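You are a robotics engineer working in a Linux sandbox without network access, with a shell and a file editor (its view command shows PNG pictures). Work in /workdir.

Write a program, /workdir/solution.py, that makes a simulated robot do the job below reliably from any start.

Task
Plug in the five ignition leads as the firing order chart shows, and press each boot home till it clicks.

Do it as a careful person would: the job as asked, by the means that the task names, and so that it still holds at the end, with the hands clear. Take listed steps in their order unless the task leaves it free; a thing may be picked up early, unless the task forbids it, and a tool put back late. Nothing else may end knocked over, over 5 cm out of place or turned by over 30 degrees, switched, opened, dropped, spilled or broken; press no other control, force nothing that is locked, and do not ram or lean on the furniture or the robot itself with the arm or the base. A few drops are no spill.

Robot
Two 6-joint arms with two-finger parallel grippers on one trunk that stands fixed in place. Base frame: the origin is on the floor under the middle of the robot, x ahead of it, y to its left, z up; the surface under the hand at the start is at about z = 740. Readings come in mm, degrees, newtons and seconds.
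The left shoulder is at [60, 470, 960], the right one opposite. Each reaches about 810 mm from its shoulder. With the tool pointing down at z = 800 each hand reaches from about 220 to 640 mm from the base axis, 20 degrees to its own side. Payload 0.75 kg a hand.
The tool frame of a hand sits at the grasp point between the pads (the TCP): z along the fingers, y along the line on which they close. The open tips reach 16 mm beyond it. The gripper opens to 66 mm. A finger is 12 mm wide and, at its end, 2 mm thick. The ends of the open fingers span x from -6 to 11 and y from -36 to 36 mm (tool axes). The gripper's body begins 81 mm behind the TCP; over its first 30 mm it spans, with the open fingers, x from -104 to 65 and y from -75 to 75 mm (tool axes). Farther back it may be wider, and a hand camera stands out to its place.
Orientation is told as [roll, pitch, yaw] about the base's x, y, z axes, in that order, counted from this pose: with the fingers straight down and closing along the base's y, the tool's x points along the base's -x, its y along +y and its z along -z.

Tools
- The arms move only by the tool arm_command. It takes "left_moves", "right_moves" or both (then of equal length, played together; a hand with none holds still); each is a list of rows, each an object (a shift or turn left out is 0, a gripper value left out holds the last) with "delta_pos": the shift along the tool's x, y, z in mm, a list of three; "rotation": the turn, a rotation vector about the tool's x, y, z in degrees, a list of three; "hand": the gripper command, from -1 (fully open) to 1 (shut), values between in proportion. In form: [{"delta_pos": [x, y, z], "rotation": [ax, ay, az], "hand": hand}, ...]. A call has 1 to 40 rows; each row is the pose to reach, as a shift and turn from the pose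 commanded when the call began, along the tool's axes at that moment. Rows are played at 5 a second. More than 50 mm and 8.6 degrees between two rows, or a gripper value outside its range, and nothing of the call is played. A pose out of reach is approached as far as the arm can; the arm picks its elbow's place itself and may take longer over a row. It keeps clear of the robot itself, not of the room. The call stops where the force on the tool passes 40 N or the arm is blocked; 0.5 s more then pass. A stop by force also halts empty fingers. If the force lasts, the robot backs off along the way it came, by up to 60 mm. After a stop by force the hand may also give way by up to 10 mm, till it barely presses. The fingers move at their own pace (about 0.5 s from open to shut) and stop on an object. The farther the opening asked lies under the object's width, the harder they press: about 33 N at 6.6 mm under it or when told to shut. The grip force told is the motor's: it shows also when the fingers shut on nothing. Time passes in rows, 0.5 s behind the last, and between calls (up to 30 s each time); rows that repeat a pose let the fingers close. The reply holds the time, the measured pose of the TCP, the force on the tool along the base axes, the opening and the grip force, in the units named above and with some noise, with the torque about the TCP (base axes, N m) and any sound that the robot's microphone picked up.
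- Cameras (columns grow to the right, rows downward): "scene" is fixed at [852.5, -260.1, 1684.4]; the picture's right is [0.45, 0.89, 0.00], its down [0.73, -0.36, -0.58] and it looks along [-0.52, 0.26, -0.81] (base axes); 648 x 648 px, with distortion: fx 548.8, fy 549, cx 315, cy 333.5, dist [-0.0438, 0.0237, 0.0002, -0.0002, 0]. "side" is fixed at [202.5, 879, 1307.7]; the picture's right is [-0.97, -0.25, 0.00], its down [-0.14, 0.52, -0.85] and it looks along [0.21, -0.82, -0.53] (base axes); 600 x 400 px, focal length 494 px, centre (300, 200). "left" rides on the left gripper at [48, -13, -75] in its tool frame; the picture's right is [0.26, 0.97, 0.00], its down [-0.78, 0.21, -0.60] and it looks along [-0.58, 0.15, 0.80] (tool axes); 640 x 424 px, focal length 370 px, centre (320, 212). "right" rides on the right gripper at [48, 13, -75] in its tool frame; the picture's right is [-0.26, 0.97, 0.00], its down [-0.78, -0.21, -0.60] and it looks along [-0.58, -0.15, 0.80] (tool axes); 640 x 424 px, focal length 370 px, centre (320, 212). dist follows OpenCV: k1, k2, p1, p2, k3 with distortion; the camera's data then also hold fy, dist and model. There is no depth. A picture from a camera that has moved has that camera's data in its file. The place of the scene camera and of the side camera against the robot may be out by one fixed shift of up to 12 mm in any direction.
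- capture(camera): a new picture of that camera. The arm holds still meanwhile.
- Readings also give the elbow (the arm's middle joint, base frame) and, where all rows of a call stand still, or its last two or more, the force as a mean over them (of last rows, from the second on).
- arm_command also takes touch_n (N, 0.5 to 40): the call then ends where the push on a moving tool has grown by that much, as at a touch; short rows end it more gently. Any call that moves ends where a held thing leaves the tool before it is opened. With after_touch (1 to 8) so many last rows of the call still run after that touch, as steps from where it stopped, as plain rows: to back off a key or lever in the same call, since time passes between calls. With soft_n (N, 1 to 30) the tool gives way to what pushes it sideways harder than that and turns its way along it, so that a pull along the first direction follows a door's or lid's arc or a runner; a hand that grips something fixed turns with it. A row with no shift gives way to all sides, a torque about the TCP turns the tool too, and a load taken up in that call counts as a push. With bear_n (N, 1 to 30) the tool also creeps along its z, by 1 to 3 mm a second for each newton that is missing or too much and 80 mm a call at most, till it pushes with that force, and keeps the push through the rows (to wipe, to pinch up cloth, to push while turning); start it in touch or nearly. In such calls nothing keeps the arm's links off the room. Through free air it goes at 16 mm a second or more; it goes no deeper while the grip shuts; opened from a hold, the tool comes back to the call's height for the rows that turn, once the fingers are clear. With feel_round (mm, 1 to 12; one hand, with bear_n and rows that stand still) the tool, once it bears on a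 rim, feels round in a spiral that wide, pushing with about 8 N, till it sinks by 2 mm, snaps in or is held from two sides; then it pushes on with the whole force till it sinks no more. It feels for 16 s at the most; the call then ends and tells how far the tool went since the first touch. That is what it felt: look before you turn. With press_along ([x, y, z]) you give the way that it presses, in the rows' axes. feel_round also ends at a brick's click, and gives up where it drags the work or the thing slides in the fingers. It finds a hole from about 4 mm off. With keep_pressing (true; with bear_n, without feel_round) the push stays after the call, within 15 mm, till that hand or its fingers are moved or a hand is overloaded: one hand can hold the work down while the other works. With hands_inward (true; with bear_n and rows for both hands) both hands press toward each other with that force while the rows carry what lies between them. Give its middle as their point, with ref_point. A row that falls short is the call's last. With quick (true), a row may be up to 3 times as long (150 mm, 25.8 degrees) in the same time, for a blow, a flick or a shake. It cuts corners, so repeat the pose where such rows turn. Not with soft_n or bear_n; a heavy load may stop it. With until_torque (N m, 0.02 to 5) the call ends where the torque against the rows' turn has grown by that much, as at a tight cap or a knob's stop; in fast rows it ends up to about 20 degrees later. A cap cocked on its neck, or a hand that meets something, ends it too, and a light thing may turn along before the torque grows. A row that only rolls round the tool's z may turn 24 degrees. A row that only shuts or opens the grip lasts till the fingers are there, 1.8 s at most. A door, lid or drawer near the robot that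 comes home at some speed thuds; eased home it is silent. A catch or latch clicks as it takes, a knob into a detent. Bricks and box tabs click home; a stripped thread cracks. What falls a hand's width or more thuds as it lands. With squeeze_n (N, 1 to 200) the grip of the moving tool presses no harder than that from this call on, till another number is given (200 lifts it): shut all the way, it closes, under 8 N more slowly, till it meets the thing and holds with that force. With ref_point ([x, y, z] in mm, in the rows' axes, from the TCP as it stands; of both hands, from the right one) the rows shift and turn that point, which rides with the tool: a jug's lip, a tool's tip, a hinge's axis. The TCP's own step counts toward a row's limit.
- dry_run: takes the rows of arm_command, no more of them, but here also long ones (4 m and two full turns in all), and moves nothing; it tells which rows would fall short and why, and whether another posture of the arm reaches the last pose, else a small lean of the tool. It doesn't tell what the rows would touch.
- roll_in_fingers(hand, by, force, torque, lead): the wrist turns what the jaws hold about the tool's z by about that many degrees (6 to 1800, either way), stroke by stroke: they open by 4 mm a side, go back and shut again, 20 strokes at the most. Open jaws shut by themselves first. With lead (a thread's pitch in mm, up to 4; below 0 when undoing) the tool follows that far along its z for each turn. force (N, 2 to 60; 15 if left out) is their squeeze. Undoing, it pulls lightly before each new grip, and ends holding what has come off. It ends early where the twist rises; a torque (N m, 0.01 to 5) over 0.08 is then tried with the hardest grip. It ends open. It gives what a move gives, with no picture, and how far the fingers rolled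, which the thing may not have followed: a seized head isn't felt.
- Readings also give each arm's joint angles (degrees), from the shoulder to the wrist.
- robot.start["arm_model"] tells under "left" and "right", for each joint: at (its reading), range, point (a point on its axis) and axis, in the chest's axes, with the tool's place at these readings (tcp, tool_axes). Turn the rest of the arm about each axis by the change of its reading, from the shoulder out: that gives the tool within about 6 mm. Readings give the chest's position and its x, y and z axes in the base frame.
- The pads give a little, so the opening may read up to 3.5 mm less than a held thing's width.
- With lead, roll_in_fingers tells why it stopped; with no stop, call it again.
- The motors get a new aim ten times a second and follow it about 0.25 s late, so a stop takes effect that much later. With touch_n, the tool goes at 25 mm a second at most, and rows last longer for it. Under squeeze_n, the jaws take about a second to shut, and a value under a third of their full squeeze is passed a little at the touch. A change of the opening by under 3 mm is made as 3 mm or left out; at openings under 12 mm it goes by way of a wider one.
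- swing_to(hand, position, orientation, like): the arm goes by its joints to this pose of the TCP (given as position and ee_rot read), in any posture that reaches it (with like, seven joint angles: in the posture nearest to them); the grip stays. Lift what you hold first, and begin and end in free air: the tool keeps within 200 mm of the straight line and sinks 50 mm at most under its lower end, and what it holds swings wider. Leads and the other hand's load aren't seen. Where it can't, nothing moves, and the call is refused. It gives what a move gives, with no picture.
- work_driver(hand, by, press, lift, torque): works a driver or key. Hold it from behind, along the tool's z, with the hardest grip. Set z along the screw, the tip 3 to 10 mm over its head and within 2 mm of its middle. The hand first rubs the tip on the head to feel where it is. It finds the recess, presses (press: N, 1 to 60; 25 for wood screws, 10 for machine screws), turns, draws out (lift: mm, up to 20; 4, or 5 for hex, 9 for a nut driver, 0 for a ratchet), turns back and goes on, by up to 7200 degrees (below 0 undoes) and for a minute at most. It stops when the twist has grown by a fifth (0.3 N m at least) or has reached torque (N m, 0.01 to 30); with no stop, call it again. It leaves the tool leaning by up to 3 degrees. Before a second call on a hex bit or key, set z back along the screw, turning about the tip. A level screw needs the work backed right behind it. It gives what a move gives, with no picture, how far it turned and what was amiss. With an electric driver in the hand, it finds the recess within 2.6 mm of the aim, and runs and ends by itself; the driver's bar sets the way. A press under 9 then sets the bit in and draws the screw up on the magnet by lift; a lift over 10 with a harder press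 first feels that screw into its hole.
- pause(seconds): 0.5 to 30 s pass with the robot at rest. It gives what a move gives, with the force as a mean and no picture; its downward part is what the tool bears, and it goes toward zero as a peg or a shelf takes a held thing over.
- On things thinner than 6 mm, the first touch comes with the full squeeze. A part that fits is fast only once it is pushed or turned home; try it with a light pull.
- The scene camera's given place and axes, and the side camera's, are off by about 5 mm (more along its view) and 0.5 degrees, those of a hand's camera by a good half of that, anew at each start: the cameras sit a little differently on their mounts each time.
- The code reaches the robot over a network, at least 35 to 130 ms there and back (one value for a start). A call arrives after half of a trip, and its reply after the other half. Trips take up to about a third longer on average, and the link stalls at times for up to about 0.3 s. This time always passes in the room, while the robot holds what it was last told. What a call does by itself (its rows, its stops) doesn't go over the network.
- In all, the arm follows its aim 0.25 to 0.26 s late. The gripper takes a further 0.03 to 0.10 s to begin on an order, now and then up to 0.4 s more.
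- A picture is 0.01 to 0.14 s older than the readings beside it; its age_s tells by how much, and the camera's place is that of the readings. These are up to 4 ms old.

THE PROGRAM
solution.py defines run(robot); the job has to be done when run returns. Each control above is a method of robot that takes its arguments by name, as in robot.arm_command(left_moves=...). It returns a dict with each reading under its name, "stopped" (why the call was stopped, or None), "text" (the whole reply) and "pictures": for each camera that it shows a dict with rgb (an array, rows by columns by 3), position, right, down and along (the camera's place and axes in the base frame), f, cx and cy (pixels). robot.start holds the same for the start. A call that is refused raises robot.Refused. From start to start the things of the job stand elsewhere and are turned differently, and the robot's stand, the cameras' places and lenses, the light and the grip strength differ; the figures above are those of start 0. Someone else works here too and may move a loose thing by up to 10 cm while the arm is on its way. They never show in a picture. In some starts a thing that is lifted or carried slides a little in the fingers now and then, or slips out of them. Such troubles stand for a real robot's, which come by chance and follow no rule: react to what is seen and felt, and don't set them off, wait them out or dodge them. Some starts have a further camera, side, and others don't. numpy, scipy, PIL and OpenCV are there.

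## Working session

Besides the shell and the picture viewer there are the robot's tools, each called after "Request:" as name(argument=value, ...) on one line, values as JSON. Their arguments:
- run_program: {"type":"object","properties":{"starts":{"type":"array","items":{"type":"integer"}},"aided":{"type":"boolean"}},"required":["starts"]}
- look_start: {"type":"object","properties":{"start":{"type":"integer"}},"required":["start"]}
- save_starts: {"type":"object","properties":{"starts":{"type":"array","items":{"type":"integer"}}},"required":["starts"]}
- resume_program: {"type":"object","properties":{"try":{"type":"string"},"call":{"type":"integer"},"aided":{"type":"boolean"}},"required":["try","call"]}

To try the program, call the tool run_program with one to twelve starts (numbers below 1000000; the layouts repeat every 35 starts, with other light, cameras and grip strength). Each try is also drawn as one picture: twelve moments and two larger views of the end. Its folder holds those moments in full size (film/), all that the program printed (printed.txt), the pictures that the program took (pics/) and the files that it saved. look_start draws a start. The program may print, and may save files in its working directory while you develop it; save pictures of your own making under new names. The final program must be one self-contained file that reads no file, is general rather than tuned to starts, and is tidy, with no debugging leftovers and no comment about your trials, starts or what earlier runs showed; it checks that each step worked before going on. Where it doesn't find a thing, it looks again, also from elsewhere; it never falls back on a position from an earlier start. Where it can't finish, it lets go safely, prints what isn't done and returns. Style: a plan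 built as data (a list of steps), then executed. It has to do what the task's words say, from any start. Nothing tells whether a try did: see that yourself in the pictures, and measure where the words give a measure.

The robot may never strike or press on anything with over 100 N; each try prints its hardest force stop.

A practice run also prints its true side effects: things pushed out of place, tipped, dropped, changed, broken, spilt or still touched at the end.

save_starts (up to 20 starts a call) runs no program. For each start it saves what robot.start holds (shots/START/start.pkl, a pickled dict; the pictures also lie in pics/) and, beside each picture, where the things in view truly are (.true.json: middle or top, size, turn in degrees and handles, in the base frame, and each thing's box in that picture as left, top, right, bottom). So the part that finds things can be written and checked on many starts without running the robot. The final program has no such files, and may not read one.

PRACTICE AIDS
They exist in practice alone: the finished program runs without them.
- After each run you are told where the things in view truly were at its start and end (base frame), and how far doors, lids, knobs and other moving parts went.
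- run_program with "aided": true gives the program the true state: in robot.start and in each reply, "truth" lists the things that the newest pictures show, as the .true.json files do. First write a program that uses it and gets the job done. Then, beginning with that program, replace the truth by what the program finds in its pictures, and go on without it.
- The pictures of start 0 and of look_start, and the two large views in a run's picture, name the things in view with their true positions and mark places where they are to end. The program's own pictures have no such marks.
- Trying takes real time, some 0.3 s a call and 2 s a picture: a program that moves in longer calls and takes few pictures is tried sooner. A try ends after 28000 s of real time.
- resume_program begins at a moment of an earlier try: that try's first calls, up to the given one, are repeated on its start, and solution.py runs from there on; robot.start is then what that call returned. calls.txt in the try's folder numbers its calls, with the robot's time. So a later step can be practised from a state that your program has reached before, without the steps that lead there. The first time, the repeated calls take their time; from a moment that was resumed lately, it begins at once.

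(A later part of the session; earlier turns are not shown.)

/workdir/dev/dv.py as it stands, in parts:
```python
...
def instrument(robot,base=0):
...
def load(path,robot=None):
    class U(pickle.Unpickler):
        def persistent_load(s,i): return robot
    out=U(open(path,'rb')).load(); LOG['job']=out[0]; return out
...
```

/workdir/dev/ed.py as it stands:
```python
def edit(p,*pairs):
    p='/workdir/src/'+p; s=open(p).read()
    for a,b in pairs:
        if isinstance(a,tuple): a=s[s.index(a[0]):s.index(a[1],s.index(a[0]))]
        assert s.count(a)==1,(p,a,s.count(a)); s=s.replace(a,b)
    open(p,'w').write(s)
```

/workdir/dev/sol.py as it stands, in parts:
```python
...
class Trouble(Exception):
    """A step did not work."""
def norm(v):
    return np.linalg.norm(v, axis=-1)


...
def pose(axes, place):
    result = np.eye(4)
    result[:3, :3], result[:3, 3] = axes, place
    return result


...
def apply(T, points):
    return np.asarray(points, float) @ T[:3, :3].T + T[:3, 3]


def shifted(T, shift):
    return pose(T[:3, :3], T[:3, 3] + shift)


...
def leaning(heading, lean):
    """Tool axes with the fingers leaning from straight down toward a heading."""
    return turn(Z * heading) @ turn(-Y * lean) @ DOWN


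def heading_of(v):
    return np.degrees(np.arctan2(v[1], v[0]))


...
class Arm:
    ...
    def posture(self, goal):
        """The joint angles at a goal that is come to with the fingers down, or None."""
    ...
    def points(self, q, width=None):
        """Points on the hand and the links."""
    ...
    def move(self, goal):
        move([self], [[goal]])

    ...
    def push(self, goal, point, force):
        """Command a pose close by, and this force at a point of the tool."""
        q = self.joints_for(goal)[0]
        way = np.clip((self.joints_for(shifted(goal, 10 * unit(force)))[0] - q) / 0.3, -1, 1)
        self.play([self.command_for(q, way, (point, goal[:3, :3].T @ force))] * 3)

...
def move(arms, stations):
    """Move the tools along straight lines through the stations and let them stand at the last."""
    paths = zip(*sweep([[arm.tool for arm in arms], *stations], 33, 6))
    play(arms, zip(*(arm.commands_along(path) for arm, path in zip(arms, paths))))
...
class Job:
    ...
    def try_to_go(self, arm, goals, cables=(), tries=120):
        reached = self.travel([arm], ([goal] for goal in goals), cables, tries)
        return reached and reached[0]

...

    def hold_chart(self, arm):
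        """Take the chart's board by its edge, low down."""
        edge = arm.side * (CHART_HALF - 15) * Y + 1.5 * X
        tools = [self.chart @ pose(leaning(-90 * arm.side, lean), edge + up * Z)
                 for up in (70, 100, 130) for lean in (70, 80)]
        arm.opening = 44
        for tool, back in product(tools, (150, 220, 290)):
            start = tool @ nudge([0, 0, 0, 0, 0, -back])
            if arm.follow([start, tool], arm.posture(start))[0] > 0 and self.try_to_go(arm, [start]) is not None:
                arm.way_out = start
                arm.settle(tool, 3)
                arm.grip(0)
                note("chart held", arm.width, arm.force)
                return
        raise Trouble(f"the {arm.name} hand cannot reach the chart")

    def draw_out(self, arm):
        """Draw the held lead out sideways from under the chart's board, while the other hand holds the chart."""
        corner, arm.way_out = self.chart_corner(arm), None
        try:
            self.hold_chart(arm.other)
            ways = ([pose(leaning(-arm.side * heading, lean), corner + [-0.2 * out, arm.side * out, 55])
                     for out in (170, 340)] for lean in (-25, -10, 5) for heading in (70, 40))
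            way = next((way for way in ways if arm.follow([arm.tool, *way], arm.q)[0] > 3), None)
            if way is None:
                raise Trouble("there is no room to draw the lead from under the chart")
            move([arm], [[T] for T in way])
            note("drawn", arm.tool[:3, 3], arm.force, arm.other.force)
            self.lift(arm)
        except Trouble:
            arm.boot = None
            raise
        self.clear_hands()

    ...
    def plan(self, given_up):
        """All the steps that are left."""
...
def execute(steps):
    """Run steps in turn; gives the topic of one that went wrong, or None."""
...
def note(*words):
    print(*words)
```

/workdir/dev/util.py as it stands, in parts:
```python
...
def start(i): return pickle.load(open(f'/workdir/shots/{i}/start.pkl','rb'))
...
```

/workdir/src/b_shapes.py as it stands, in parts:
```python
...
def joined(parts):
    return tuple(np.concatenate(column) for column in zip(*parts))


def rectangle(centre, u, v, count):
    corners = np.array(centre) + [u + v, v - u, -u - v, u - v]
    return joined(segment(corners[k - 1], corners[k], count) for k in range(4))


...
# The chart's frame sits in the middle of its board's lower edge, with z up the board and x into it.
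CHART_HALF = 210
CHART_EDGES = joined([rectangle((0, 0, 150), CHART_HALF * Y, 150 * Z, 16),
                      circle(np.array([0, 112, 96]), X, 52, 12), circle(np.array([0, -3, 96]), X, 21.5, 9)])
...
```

```bash
cd /workdir/dev; python3 - <<'E'
from ed import edit
edit('f_job.py',
(('''    def hold_chart(self, arm):''','''    def draw_out(self, arm):'''),'''    def hold_chart(self, arm):
        """Press on the chart's top edge with the side of the fingers, as far in from its end as the arm reaches."""
        shoulder, point, arm.opening = apply(arm.base, arm.links.points[1]), np.array([12, 0, 2]), 6
        for inward, lean in product((100, 70, 45, 25, 12), (75, 82, 90)):
            place = apply(self.chart, [1.5, arm.side * (CHART_HALF - inward), CHART_HEIGHT])
            axes = leaning(heading_of(place - shoulder), lean)
            tool = pose(axes, place - axes @ point)
            starts = [shifted(tool, [-back, 0, 50]) for back in (60, 100, 140)]
            if arm.posture(tool) is not None and self.try_to_go(arm, starts) is not None:
                break
        else:
            raise Trouble(f"the {arm.name} hand cannot reach the chart to hold it")
        arm.way_out = arm.tool
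        move([arm], [[shifted(tool, Z * up)] for up in (25, 4)])
        for force in (2, 8, 14, 20):
            arm.push(tool, point, -force * Z)
        note("chart held", inward, lean, arm.tool[:3, 3] - tool[:3, 3], arm.force)
        if norm(arm.tool[:3, 3] - tool[:3, 3]) > 12:
            raise Trouble(f"the {arm.name} hand has missed the chart's edge")

'''))
edit('b_shapes.py',('''CHART_HALF = 210
CHART_EDGES = joined([rectangle((0, 0, 150), CHART_HALF * Y, 150 * Z, 16),''','''CHART_HALF, CHART_HEIGHT = 210, 300
CHART_EDGES = joined([rectangle(CHART_HEIGHT / 2 * Z, CHART_HALF * Y, CHART_HEIGHT / 2 * Z, 16),'''))
E
cat ed.py; sh build.sh; grep -n "def draw_out" -A22 sol.py | head -60
cat > ../solution.py <<'E'
import sys; sys.path.insert(0,'/workdir/dev')
from dv import *
def run(robot):
    run_,call=('037_start58',153) if robot.start['time']<300 else ('037_start52',223)
    robot=instrument(robot,call); job,=load(f'/workdir/runs/{run_}/st/s{call}.st',robot)
    job.chart={**pickle.load(open('/workdir/dev/charts0.pk','rb')),**pickle.load(open('/workdir/dev/charts1.pk','rb'))}['/workdir/runs/'+run_]
    n=len(job.done)
    for k in range(4):
        steps=job.plan([]); name=next(s.topic for s in steps if s.action.__name__ in('fetch','join','approach','unplug'))
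        if execute([s for s in steps if s.topic in(name,'the hands')]) is None: break
E
```

```text
def edit(p,*pairs):
    p='/workdir/src/'+p; s=open(p).read()
    for a,b in pairs:
        if isinstance(a,tuple): a=s[s.index(a[0]):s.index(a[1],s.index(a[0]))]
        assert s.count(a)==1,(p,a,s.count(a)); s=s.replace(a,b)
    open(p,'w').write(s)
1606:    def draw_out(self, arm):
1607-        """Draw the held lead out sideways from under the chart's board, while the other hand holds the chart."""
1608-        corner, arm.way_out = self.chart_corner(arm), None
1609-        try:
1610-            self.hold_chart(arm.other)
1611-            ways = ([pose(leaning(-arm.side * heading, lean), corner + [-0.2 * out, arm.side * out, 55])
1612-                     for out in (170, 340)] for lean in (-25, -10, 5) for heading in (70, 40))
1613-            way = next((way for way in ways if arm.follow([arm.tool, *way], arm.q)[0] > 3), None)
1614-            if way is None:
1615-                raise Trouble("there is no room to draw the lead from under the chart")
1616-            move([arm], [[T] for T in way])
1617-            note("drawn", arm.tool[:3, 3], arm.force, arm.other.force)
1618-            self.lift(arm)
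1619-        except Trouble:
1620-            arm.boot = None
1621-            raise
1622-        self.clear_hands()
1623-
1624-    def close(self, end, hold):
1625-        arm, opening = end.arm, end.arm.opening
1626-        arm.grip(0)
1627-        note("width", arm.width)
1628-        if not 2 * end.boot.radius - 4.5 < arm.width < 2 * end.boot.radius + 1.5:
```

Request:
resume_program(try="037_start58", call=153)

```text
start 58: the program ran to its end; ended at 447 s after 97 calls; force stops 0; side effects: none; picture: runs/042_start58/film.png
truly, at the start (base frame, mm): red ignition lead middle [476.0, 381.0, 744.0]; red short boot middle [355.0, 344.0, 748.0], turned 119.0 degrees; red long boot middle [369.0, 293.0, 749.0], turned 118.0 degrees; red ignition lead middle [408.0, 282.0, 745.0]; red short boot middle [288.0, 266.0, 748.0], turned 103.0 degrees; red long boot middle [288.0, 213.0, 749.0], turned 102.0 degrees; red ignition lead middle [496.0, -314.0, 747.0]; red short boot middle [378.0, -271.0, 748.0], turned 80.0 degrees; red long boot middle [358.0, -319.0, 749.0], turned 83.0 degrees; red ignition lead middle [389.0, -480.0, 744.0]; red short boot middle [278.0, -419.0, 748.0], turned 73.0 degrees; red long boot middle [251.0, -466.0, 749.0], turned 72.0 degrees; black ignition lead middle [240.0, -135.0, 744.0]; black short boot middle [239.0, 22.0, 748.0], turned 0.0 degrees; black short boot middle [241.0, -292.0, 748.0], turned -180.0 degrees; firing order chart middle [667.0, -108.0, 873.0], turned -89.0 degrees
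truly, at the end (base frame, mm): red ignition lead middle [476.0, 381.0, 744.0]; red short boot middle [355.0, 344.0, 748.0], turned 119.0 degrees; red long boot middle [369.0, 293.0, 749.0], turned 118.0 degrees; red ignition lead middle [408.0, 282.0, 745.0]; red short boot middle [288.0, 266.0, 748.0], turned 103.0 degrees; red long boot middle [288.0, 213.0, 749.0], turned 102.0 degrees; red ignition lead middle [475.0, -94.0, 951.0]; red short boot middle [424.0, -16.0, 843.0], turned 55.0 degrees; red long boot middle [508.0, -177.0, 811.0], turned 82.0 degrees; red ignition lead middle [479.0, -29.0, 953.0]; red short boot middle [425.0, 36.0, 843.0], turned 37.0 degrees; red long boot middle [508.0, -93.0, 811.0], turned 82.0 degrees; black ignition lead middle [240.0, -135.0, 744.0]; black short boot middle [239.0, 22.0, 748.0], turned 0.0 degrees; black short boot middle [241.0, -292.0, 748.0], turned -180.0 degrees
```

Request:
resume_program(try="037_start52", call=223)

```text
start 52: the program ran to its end; ended at 609 s after 123 calls; force stops 0; side effects: none; picture: runs/043_start52/film.png
truly, at the start (base frame, mm): red ignition lead middle [531.0, 514.0, 744.0]; red short boot middle [405.0, 499.0, 748.0], turned 108.0 degrees; red long boot middle [410.0, 446.0, 749.0], turned 108.0 degrees; red ignition lead middle [498.0, 339.0, 746.0]; red short boot middle [374.0, 363.0, 748.0], turned 91.0 degrees; red long boot middle [363.0, 311.0, 749.0], turned 90.0 degrees; red ignition lead middle [442.0, -242.0, 744.0]; red short boot middle [326.0, -193.0, 748.0], turned 79.0 degrees; red long boot middle [304.0, -242.0, 749.0], turned 78.0 degrees; red ignition lead middle [477.0, -457.0, 744.0]; red short boot middle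 [382.0, -374.0, 748.0], turned 60.0 degrees; red long boot middle [346.0, -413.0, 749.0], turned 60.0 degrees; black ignition lead middle [268.0, 86.0, 744.0]; black short boot middle [263.0, 243.0, 748.0], turned 2.0 degrees; black short boot middle [274.0, -71.0, 748.0], turned -178.0 degrees; firing order chart middle [668.0, 144.0, 874.0], turned -89.0 degrees
truly, at the end (base frame, mm): red ignition lead middle [443.0, 93.0, 944.0]; red short boot middle [372.0, 84.0, 843.0], turned -130.0 degrees; red long boot middle [508.0, 93.0, 811.0], turned -82.0 degrees; red ignition lead middle [485.0, 339.0, 745.0]; red short boot middle [361.0, 366.0, 748.0], turned 92.0 degrees; red long boot middle [349.0, 312.0, 749.0], turned 89.0 degrees; red ignition lead middle [477.0, 72.0, 953.0]; red short boot middle [424.0, 136.0, 843.0], turned 51.0 degrees; red long boot middle [508.0, 7.0, 811.0], turned 96.0 degrees; red ignition lead middle [469.0, 1.0, 949.0]; red short boot middle [424.0, 84.0, 843.0], turned 107.0 degrees; red long boot middle [508.0, -78.0, 811.0], turned 90.0 degrees; black ignition lead middle [268.0, 86.0, 744.0]; black short boot middle [263.0, 243.0, 748.0], turned 2.0 degrees; black short boot middle [274.0, -71.0, 748.0], turned -178.0 degrees
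```

```bash
cd /workdir; for d in runs/042* runs/043*; do echo $d; grep -v "push\|^sides" $d/log.txt | cut -c1-200; done
```

```text
runs/042_start58
== the hands clear_hands call 153 t=274 cpu=0
== red lead 4 fetch call 153 t=274 cpu=0
route ['right'] 1 0 48.59
v0@155 survey right 40 [(1.0, 0.98, [ -27.38, -331.2 , 8.7 ])]
route ['right'] 1 0 48.22
v1@157 pinch 144 11.24
route ['right'] 1 0 69.28
v2@159 refind [-1.35 -0.01 -0. 0.05 2.15 -0.35] [1.0]
v3@162 refind [-0.48 -0.03 -0. -0.12 0. -0.03] [0.97]
grasp Grasp(angle=np.int64(49), roll=0, bite=7.5, opening=34.0)
width 16.7
route ['left'] 1 0 156.25
chart held 45 75 [-0.5 0.83 0.43] [ 5.07 -6.66 13.95]
drawn [ 105.2 -669.95 61.05] [ 4. -0.8 -1. ] [ 3.3 -1.2 13.6]
route ['right'] 1 0 95.32
route ['right'] 66 65 102.49
route ['left'] 1 0 156.34
== red lead 4 join call 176 t=326 cpu=2
route ['right'] 1 62 302.06
route ['left'] 1 0 110.53
v4@180 hang [(0.71, [-166.82, 15.71, 92.15], [-0.25, -0.19, -0.95])]
hang offset [ 110.46 68.37 -256.86]
route ['right'] 1 29 90.16
route ['left'] 1 39 60.23
v5@184 hang [(0.78, [-117.91, -44.64, 133.32], [-0.23, -0.2 , -0.95])]
route ['left'] 1 39 94.37
v6@186 hang [(0.79, [-117. , -43.48, 133.39], [-0.25, -0.19, -0.95])]
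hang offset [ 107.97 65. -258.82]
route ['left'] 1 0 77.60
v7@188 refind [ 0.2 0.14 0. -0.12 0.98 -0.1 ] [0.89]
v8@191 refind [ 0.11 -0.39 -0. -0.3 0.63 0. ] [0.87]
v9@194 refind [ 0.17 -0.02 0. -0.08 0.7 -0.08] [0.74]
width 14.8
== red lead 4 approach call 195 t=365 cpu=7
v10@196 hold right [-9.26 -0.31 0.01 0.12 0.54 0.45] 0.76 [82, 53, 81, 81, 82, 82] 16.4
ways well 4 [(90.0, 0, 0.59), (76.0, 0, 0.59), (68.0, 0, 0.59)] 58.25 5.80 -18.50
v11@197 hold left [-0.3 -0.06 -0. -0.21 0.47 -0.18] 0.65 [62, 60, 23, 37, 33, 34] 14.8
ways tower 4 [(-7.0, 0, 0.86), (-11.0, 0, 0.86), (-15.0, 0, 0.85)] 60.30 9.38 -19.28
route ['right', 'left'] 2 123 231.92
== red lead 4 plug call 198 t=373 cpu=9
v12@202 hold left [-1.97 0.74 -0. 0.18 0.88 0.51] 0.62 [59, 22, 59, 37, 29, 30] 14.6
engine [-0.13 0.07 0.07 -0.28 -0.34 -0.63] 68 0.32 [0.52 0.06 0.14]
  [217 arm_command] {'heard': 'snap'}
pressed tower 4 [0. 0. 0.] [ 0.54 -0.57 -14.3 ] [ 0.67 -0.41 -14.3 ] snap
route ['left'] 1 0 183.66
== red lead 4 press_home call 221 t=406 cpu=10
== red lead 4 plug call 221 t=406 cpu=10
v13@224 hold right [ 0.13 0.13 -0. 0.06 -0.08 0.13] 0.81 [87, 46, 51, 49, 56, 87] 16.4
engine [-0.04 0.01 -0.11 0.55 -0.67 0.23] 85 0.44 [ 0.22 -0.59 0.44]
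  [246 arm_command] {'heard': 'snap'}
pressed well 4 [0. 0. 0.] [ -0.11 0.42 -40.83] [ 0.3 0.31 -40.83] snap
route ['right'] 1 0 137.05
== red lead 4 press_home call 250 t=447 cpu=10
runs/043_start52
== the hands clear_hands call 223 t=390 cpu=0
== red lead 2 fetch call 223 t=390 cpu=0
route ['left'] 1 0 47.92
v0@225 survey left 40 [(1.0, 1.0, [-20.48, 201.62, 9.36])]
route ['left'] 1 0 46.27
v1@227 pinch 165 11.07
route ['left'] 1 0 67.24
v2@229 refind [-0.31 -0.05 -0. 0.58 1.12 -0.91] [0.98]
v3@232 refind [-0.27 -0.01 -0. 0.24 -0.17 -0.26] [0.92]
grasp Grasp(angle=np.int64(49), roll=0, bite=7.5, opening=34.0)
width 16.3
route ['right'] 1 0 156.52
chart held 12 75 [ -1.63 -3.95 -37.06] [0.83 0.14 2.73]
red lead 2: the right hand has missed the chart's edge
== the hands clear_hands call 241 t=420 cpu=2
route ['left'] 1 0 76.50
route ['right'] 1 0 156.52
== red lead 2 fetch call 245 t=432 cpu=2
route ['left'] 1 0 47.88
v4@247 survey left 40 [(0.4, 1.0, [-34.59, 201.99, 8.76])]
route ['left'] 1 0 48.01
route ['right'] 1 0 73.86
v5@250 survey right 14 []
route ['right'] 1 0 73.85
route ['left'] 1 0 36.16
v6@253 survey left 40 [(1.0, 1.0, [ 25.8 , 340.54, 9.6 ])]
route ['left'] 1 0 49.22
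v7@255 pinch 165 0.0
route ['left'] 1 0 68.05
v8@257 refind [-1.15 -0.14 -0. 0.54 0.98 -1.26] [1.0]
v9@259 refind [-0.27 -0.01 -0. 0.18 -0.31 -0.21] [0.94]
grasp Grasp(angle=np.int64(49), roll=0, bite=7.5, opening=34.0)
width 16.3
== red lead 2 join call 262 t=460 cpu=2
route ['left'] 1 0 46.41
route ['left'] 1 0 71.03
route ['left'] 1 62 193.41
route ['right'] 1 0 109.39
v10@268 hang [(0.9, [-69.13, -55.02, 132.31], [-0.21, 0.21, -0.96])]
hang offset [ 91.96 59.85 -217.1 ]
route ['left'] 1 0 22.69
route ['right'] 1 39 60.12
v11@272 hang [(0.99, [-122.01, -90.88, 134.64], [-0.18, 0.24, -0.95])]
route ['right'] 1 39 94.33
v12@274 hang [(0.71, [-120.18, -90.94, 134.21], [-0.18, 0.25, -0.95])]
hang offset [ 93.89 58.11 -216.77]
route ['left'] 1 0 38.55
route ['right'] 1 39 93.90
v13@278 hang [(0.97, [-121.69, -90.37, 134.08], [-0.26, 0.16, -0.95])]
route ['right'] 1 39 94.45
v14@280 hang [(0.81, [-119.79, -89.75, 133.7 ], [-0.27, 0.15, -0.95])]
hang offset [ 94.13 55.57 -218.66]
route ['right'] 1 0 72.71
v15@282 refind [-0.08 -0.15 -0. -0.09 0.3 -0.09] [0.98]
v16@285 refind [-0.04 -0.15 -0. -0.35 -0.07 0.52] [0.78]
v17@292 refind [-1.22 -0.03 -0. -0.53 1.4 0.33] [0.67, 0.4]
width 14.8
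== red lead 2 approach call 293 t=527 cpu=14
v18@294 hold left [-2.56 0.26 -0.04 0.29 -1.16 0.43] 0.66 [87, 88, 56, 48, 64, 35] 16.3
ways well 2 [(-105.0, 0, 0.78), (-101.0, 0, 0.77), (-109.0, 0, 0.76)] 51.55 5.74 -19.50
v19@295 hold right [-0.44 -0.27 -0. -0.43 0.12 0.13] 0.56 [54, 39, 27, 36, 26, 53] 14.8
ways tower 2 [(22.5, 0, 0.89), (18.5, 0, 0.89), (14.5, 0, 0.89)] 62.43 8.99 -19.57
route ['left', 'right'] 142 263 260.98
== red lead 2 plug call 296 t=538 cpu=19
v20@301 hold right [-0.11 0.39 -0. -0.14 0.35 0.59] 0.62 [58, 37, 29, 61, 29, 31] 14.6
engine [-0.22 -0. -0.12 0.05 -0.77 0.03] 97 0.42 [-0.25 -0.11 0.39]
  [315 arm_command] {'heard': 'snap'}
pressed tower 2 [0. 0. 0.] [ 0.48 1.09 -14.67] [ 0.86 0.82 -14.67] snap
route ['right'] 1 0 166.12
== red lead 2 press_home call 319 t=571 cpu=19
== red lead 2 plug call 319 t=571 cpu=19
v21@323 hold left [ 0.24 -0.24 -0. 0.05 0.59 -0.16] 0.72 [94, 92, 93, 91, 92, 92] 16.3
engine [-0.11 0.33 0.37 -1.32 -0.87 0.48] 89 0.47 [0.43 0.47 0.55]
  [342 arm_command] {'heard': 'snap'}
pressed well 2 [0. 0. 0.] [ -0.06 0.36 -39.43] [ -0.33 -0.15 -39.43] snap
route ['left'] 1 0 157.63
== red lead 2 press_home call 346 t=609 cpu=19
```

```bash
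cd /workdir; ls runs/043_start52/film; cd dev; python3 - <<'E'
import rec,numpy as np
R=rec.load('/workdir/runs/043_start52')
for i,x in enumerate(R[9:24]):
    r=x[2]; print(223+9+i,x[0],r.get('time'),r.get('right_position'),r.get('right_ee_rot'),r.get('right_force'),r.get('right_grip_width'),r.get('right_joint angles'),r.get('heard'))
E
```

```text
00_0s.png
01_24s.png
02_55s.png
03_90s.png
04_115s.png
05_147s.png
06_195s.png
07_243s.png
08_306s.png
09_384s.png
10_505s.png
11_609s.png
232 capture None None None None None None None
233 arm_command 403.9 [330.8, -429.1, 1031.1] [-1.8, -2.1, -2.4] [-0.2, -0.5, -0.1] 28.3 [10.2, -16.9, 0.0, 113.3, -2.2, 82.0, 12.9] None
234 arm_command 405.7 [330.8, -429.1, 1031.2] [-1.8, -2.1, -2.4] [-0.4, -0.9, -0.3] 28.3 [10.2, -16.9, 0.0, 113.3, -2.3, 82.0, 12.9] None
235 arm_command 407.9 [330.9, -429.1, 1031.2] [-1.8, -2.1, -2.4] [-1.1, -0.2, -0.4] 28.3 [10.2, -16.9, 0.0, 113.3, -2.3, 82.0, 12.9] None
236 arm_command 413.1 [661.1, -46.6, 1072.2] [4.9, -76.5, 27.3] [3.4, 3.7, -0.2] 6.7 [36.2, 41.2, 0.0, 54.1, -24.7, 9.1, 26.5] None
237 arm_command 415.3 [720.8, -48.4, 1037.2] [5.2, -77.2, 26.1] [8.9, 4.4, 2.5] 6.7 [32.9, 60.2, 0.0, 25.2, -4.7, 17.4, 5.9] None
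238 arm_command 416.5 [720.3, -48.2, 1025.9] [4.1, -76.2, 27.4] [5.7, 3.4, 0.5] 6.7 [32.9, 60.3, 0.0, 26.6, -4.4, 17.0, 5.5] None
239 arm_command 417.7 [720.1, -49.4, 1010.1] [2.5, -74.6, 28.7] [0.1, -1.0, 0.7] 6.7 [32.9, 60.4, 0.0, 28.3, -5.4, 16.8, 6.2] None
240 arm_command 418.9 [718.5, -48.3, 1000.3] [4.2, -73.1, 27.4] [-3.3, -2.6, 2.2] 6.7 [32.9, 60.8, 0.0, 28.4, -3.5, 17.7, 4.9] None
241 arm_command 420.1 [718.4, -48.6, 985.5] [3.2, -71.6, 28.3] [4.8, 2.9, 3.8] 6.7 [32.9, 61.6, 0.0, 28.8, -3.7, 18.1, 4.9] None
242 arm_command 421.8 [718.2, -48.6, 984.9] [3.2, -71.5, 28.4] [3.5, 2.7, 2.7] 6.7 [32.9, 61.6, 0.0, 28.9, -3.7, 18.1, 5.0] None
243 arm_command 425.0 [718.2, -48.4, 984.0] [3.1, -71.5, 28.4] [3.0, 0.7, 3.0] 6.7 [32.9, 61.6, 0.0, 28.9, -3.8, 18.0, 5.0] None
244 arm_command 427.4 [661.8, -49.8, 1072.2] [5.7, -76.5, 26.1] [-2.0, -2.2, -1.0] 6.7 [36.0, 40.9, 0.0, 54.6, -26.8, 8.9, 28.8] None
245 arm_command 432.2 [331.3, -429.6, 1030.2] [-1.8, -2.3, -2.6] [1.8, 1.1, -0.4] 6.7 [10.1, -16.9, 0.0, 113.5, -2.3, 81.6, 13.0] None
246 arm_command 434.8 [331.3, -429.7, 1030.2] [-1.8, -2.3, -2.6] [1.0, 1.7, 0.2] 6.7 [10.1, -16.9, 0.0, 113.5, -2.3, 81.6, 13.0] None
```

View /workdir/runs/043_start52/film.png

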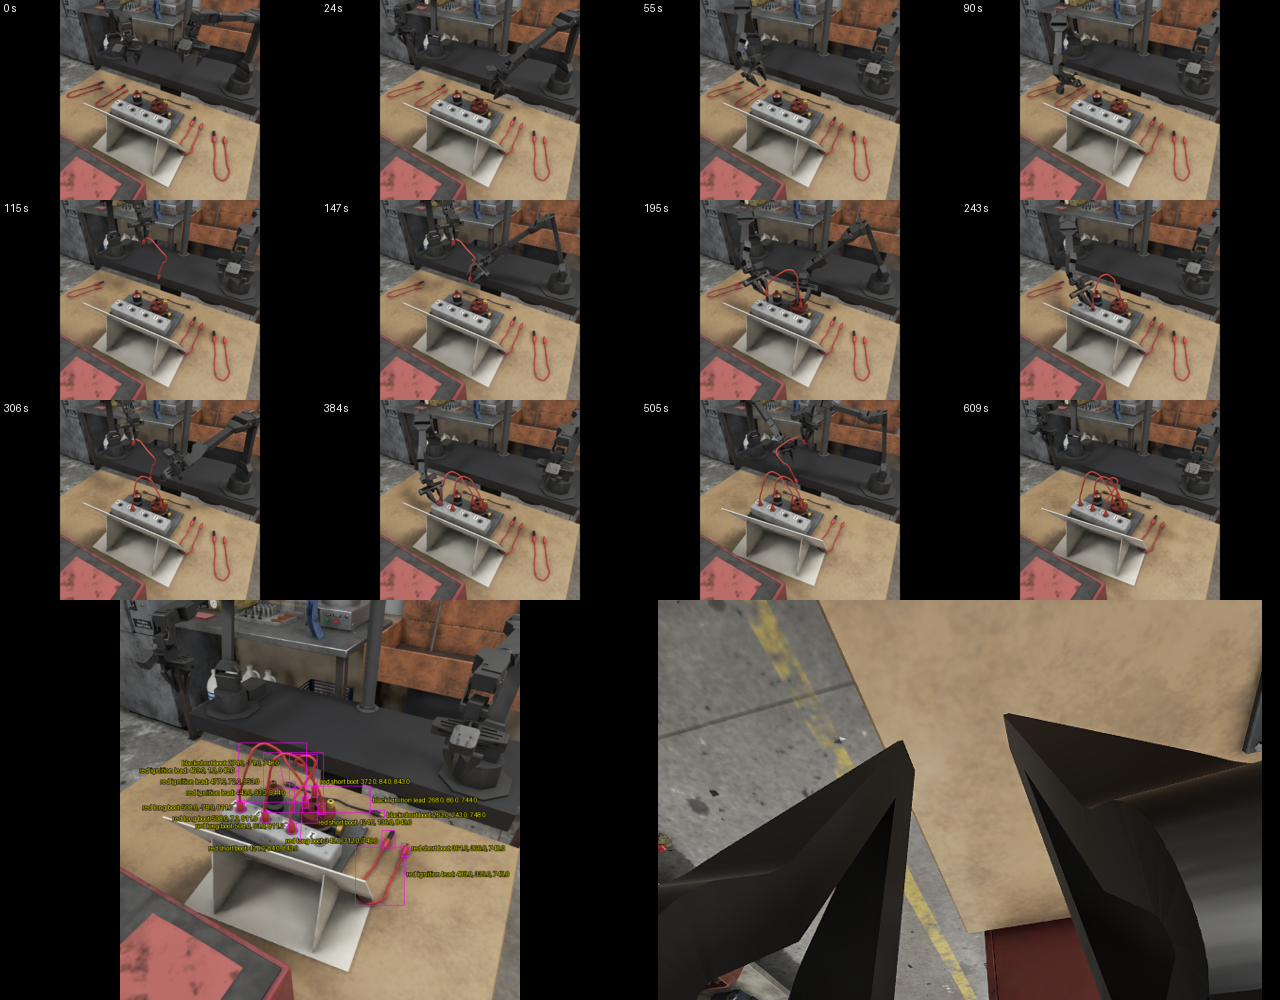

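```bash
cd /workdir; ls; ls dev src; wc -l src/*; cat solution.py
```

```text
dev
pics
runs
shots
solution.py
src
src_030
src_033
src_036
src_037
start0
v
dev:
__pycache__
ba0.py
bases.pk
bfit0.py
bfit1.py
bfit2.py
build.sh
charts0.pk
charts1.pk
comp.py
comp2.py
devsol.py
dry.pk
dv.py
ed.py
edge0.py
eng.pkl
ex.py
final.py
fr.py
kin0.py
kin1.py
lag.py
lib.py
o0.txt
o1.txt
rail.pk
reach.py
reach2.py
reach3.py
rec.py
res0.pkl
res1.pkl
sc0.py
sol.py
sol030.py
state0.pk
strip.py
summ.py
sv.py
t1.py
t10.py
t11.py
t12.py
t13.py
t14.py
t15.py
t16.py
t17.py
t18.py
t19.py
t2.py
t20.py
t21.py
t22.py
t23.py
t24.py
t25.py
t26.py
t27.py
t28.py
t3.py
t30.py
t31.py
t32.py
t33.py
t34.py
t35.py
t36.py
t37.py
t4.py
t5.py
t6.py
t7.py
t8.py
t9.py
tri0.py
util.py

src:
a_geom.py
b_shapes.py
c_view.py
d_arm.py
e_room.py
f_job.py
z_dev.py
   123 src/a_geom.py
   225 src/b_shapes.py
   368 src/c_view.py
   324 src/d_arm.py
   213 src/e_room.py
   759 src/f_job.py
     4 src/z_dev.py
  2016 total
import sys; sys.path.insert(0,'/workdir/dev')
from dv import *
def run(robot):
    run_,call=('037_start58',153) if robot.start['time']<300 else ('037_start52',223)
    robot=instrument(robot,call); job,=load(f'/workdir/runs/{run_}/st/s{call}.st',robot)
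    job.chart={**pickle.load(open('/workdir/dev/charts0.pk','rb')),**pickle.load(open('/workdir/dev/charts1.pk','rb'))}['/workdir/runs/'+run_]
    n=len(job.done)
    for k in range(4):
        steps=job.plan([]); name=next(s.topic for s in steps if s.action.__name__ in('fetch','join','approach','unplug'))
        if execute([s for s in steps if s.topic in(name,'the hands')]) is None: break
```

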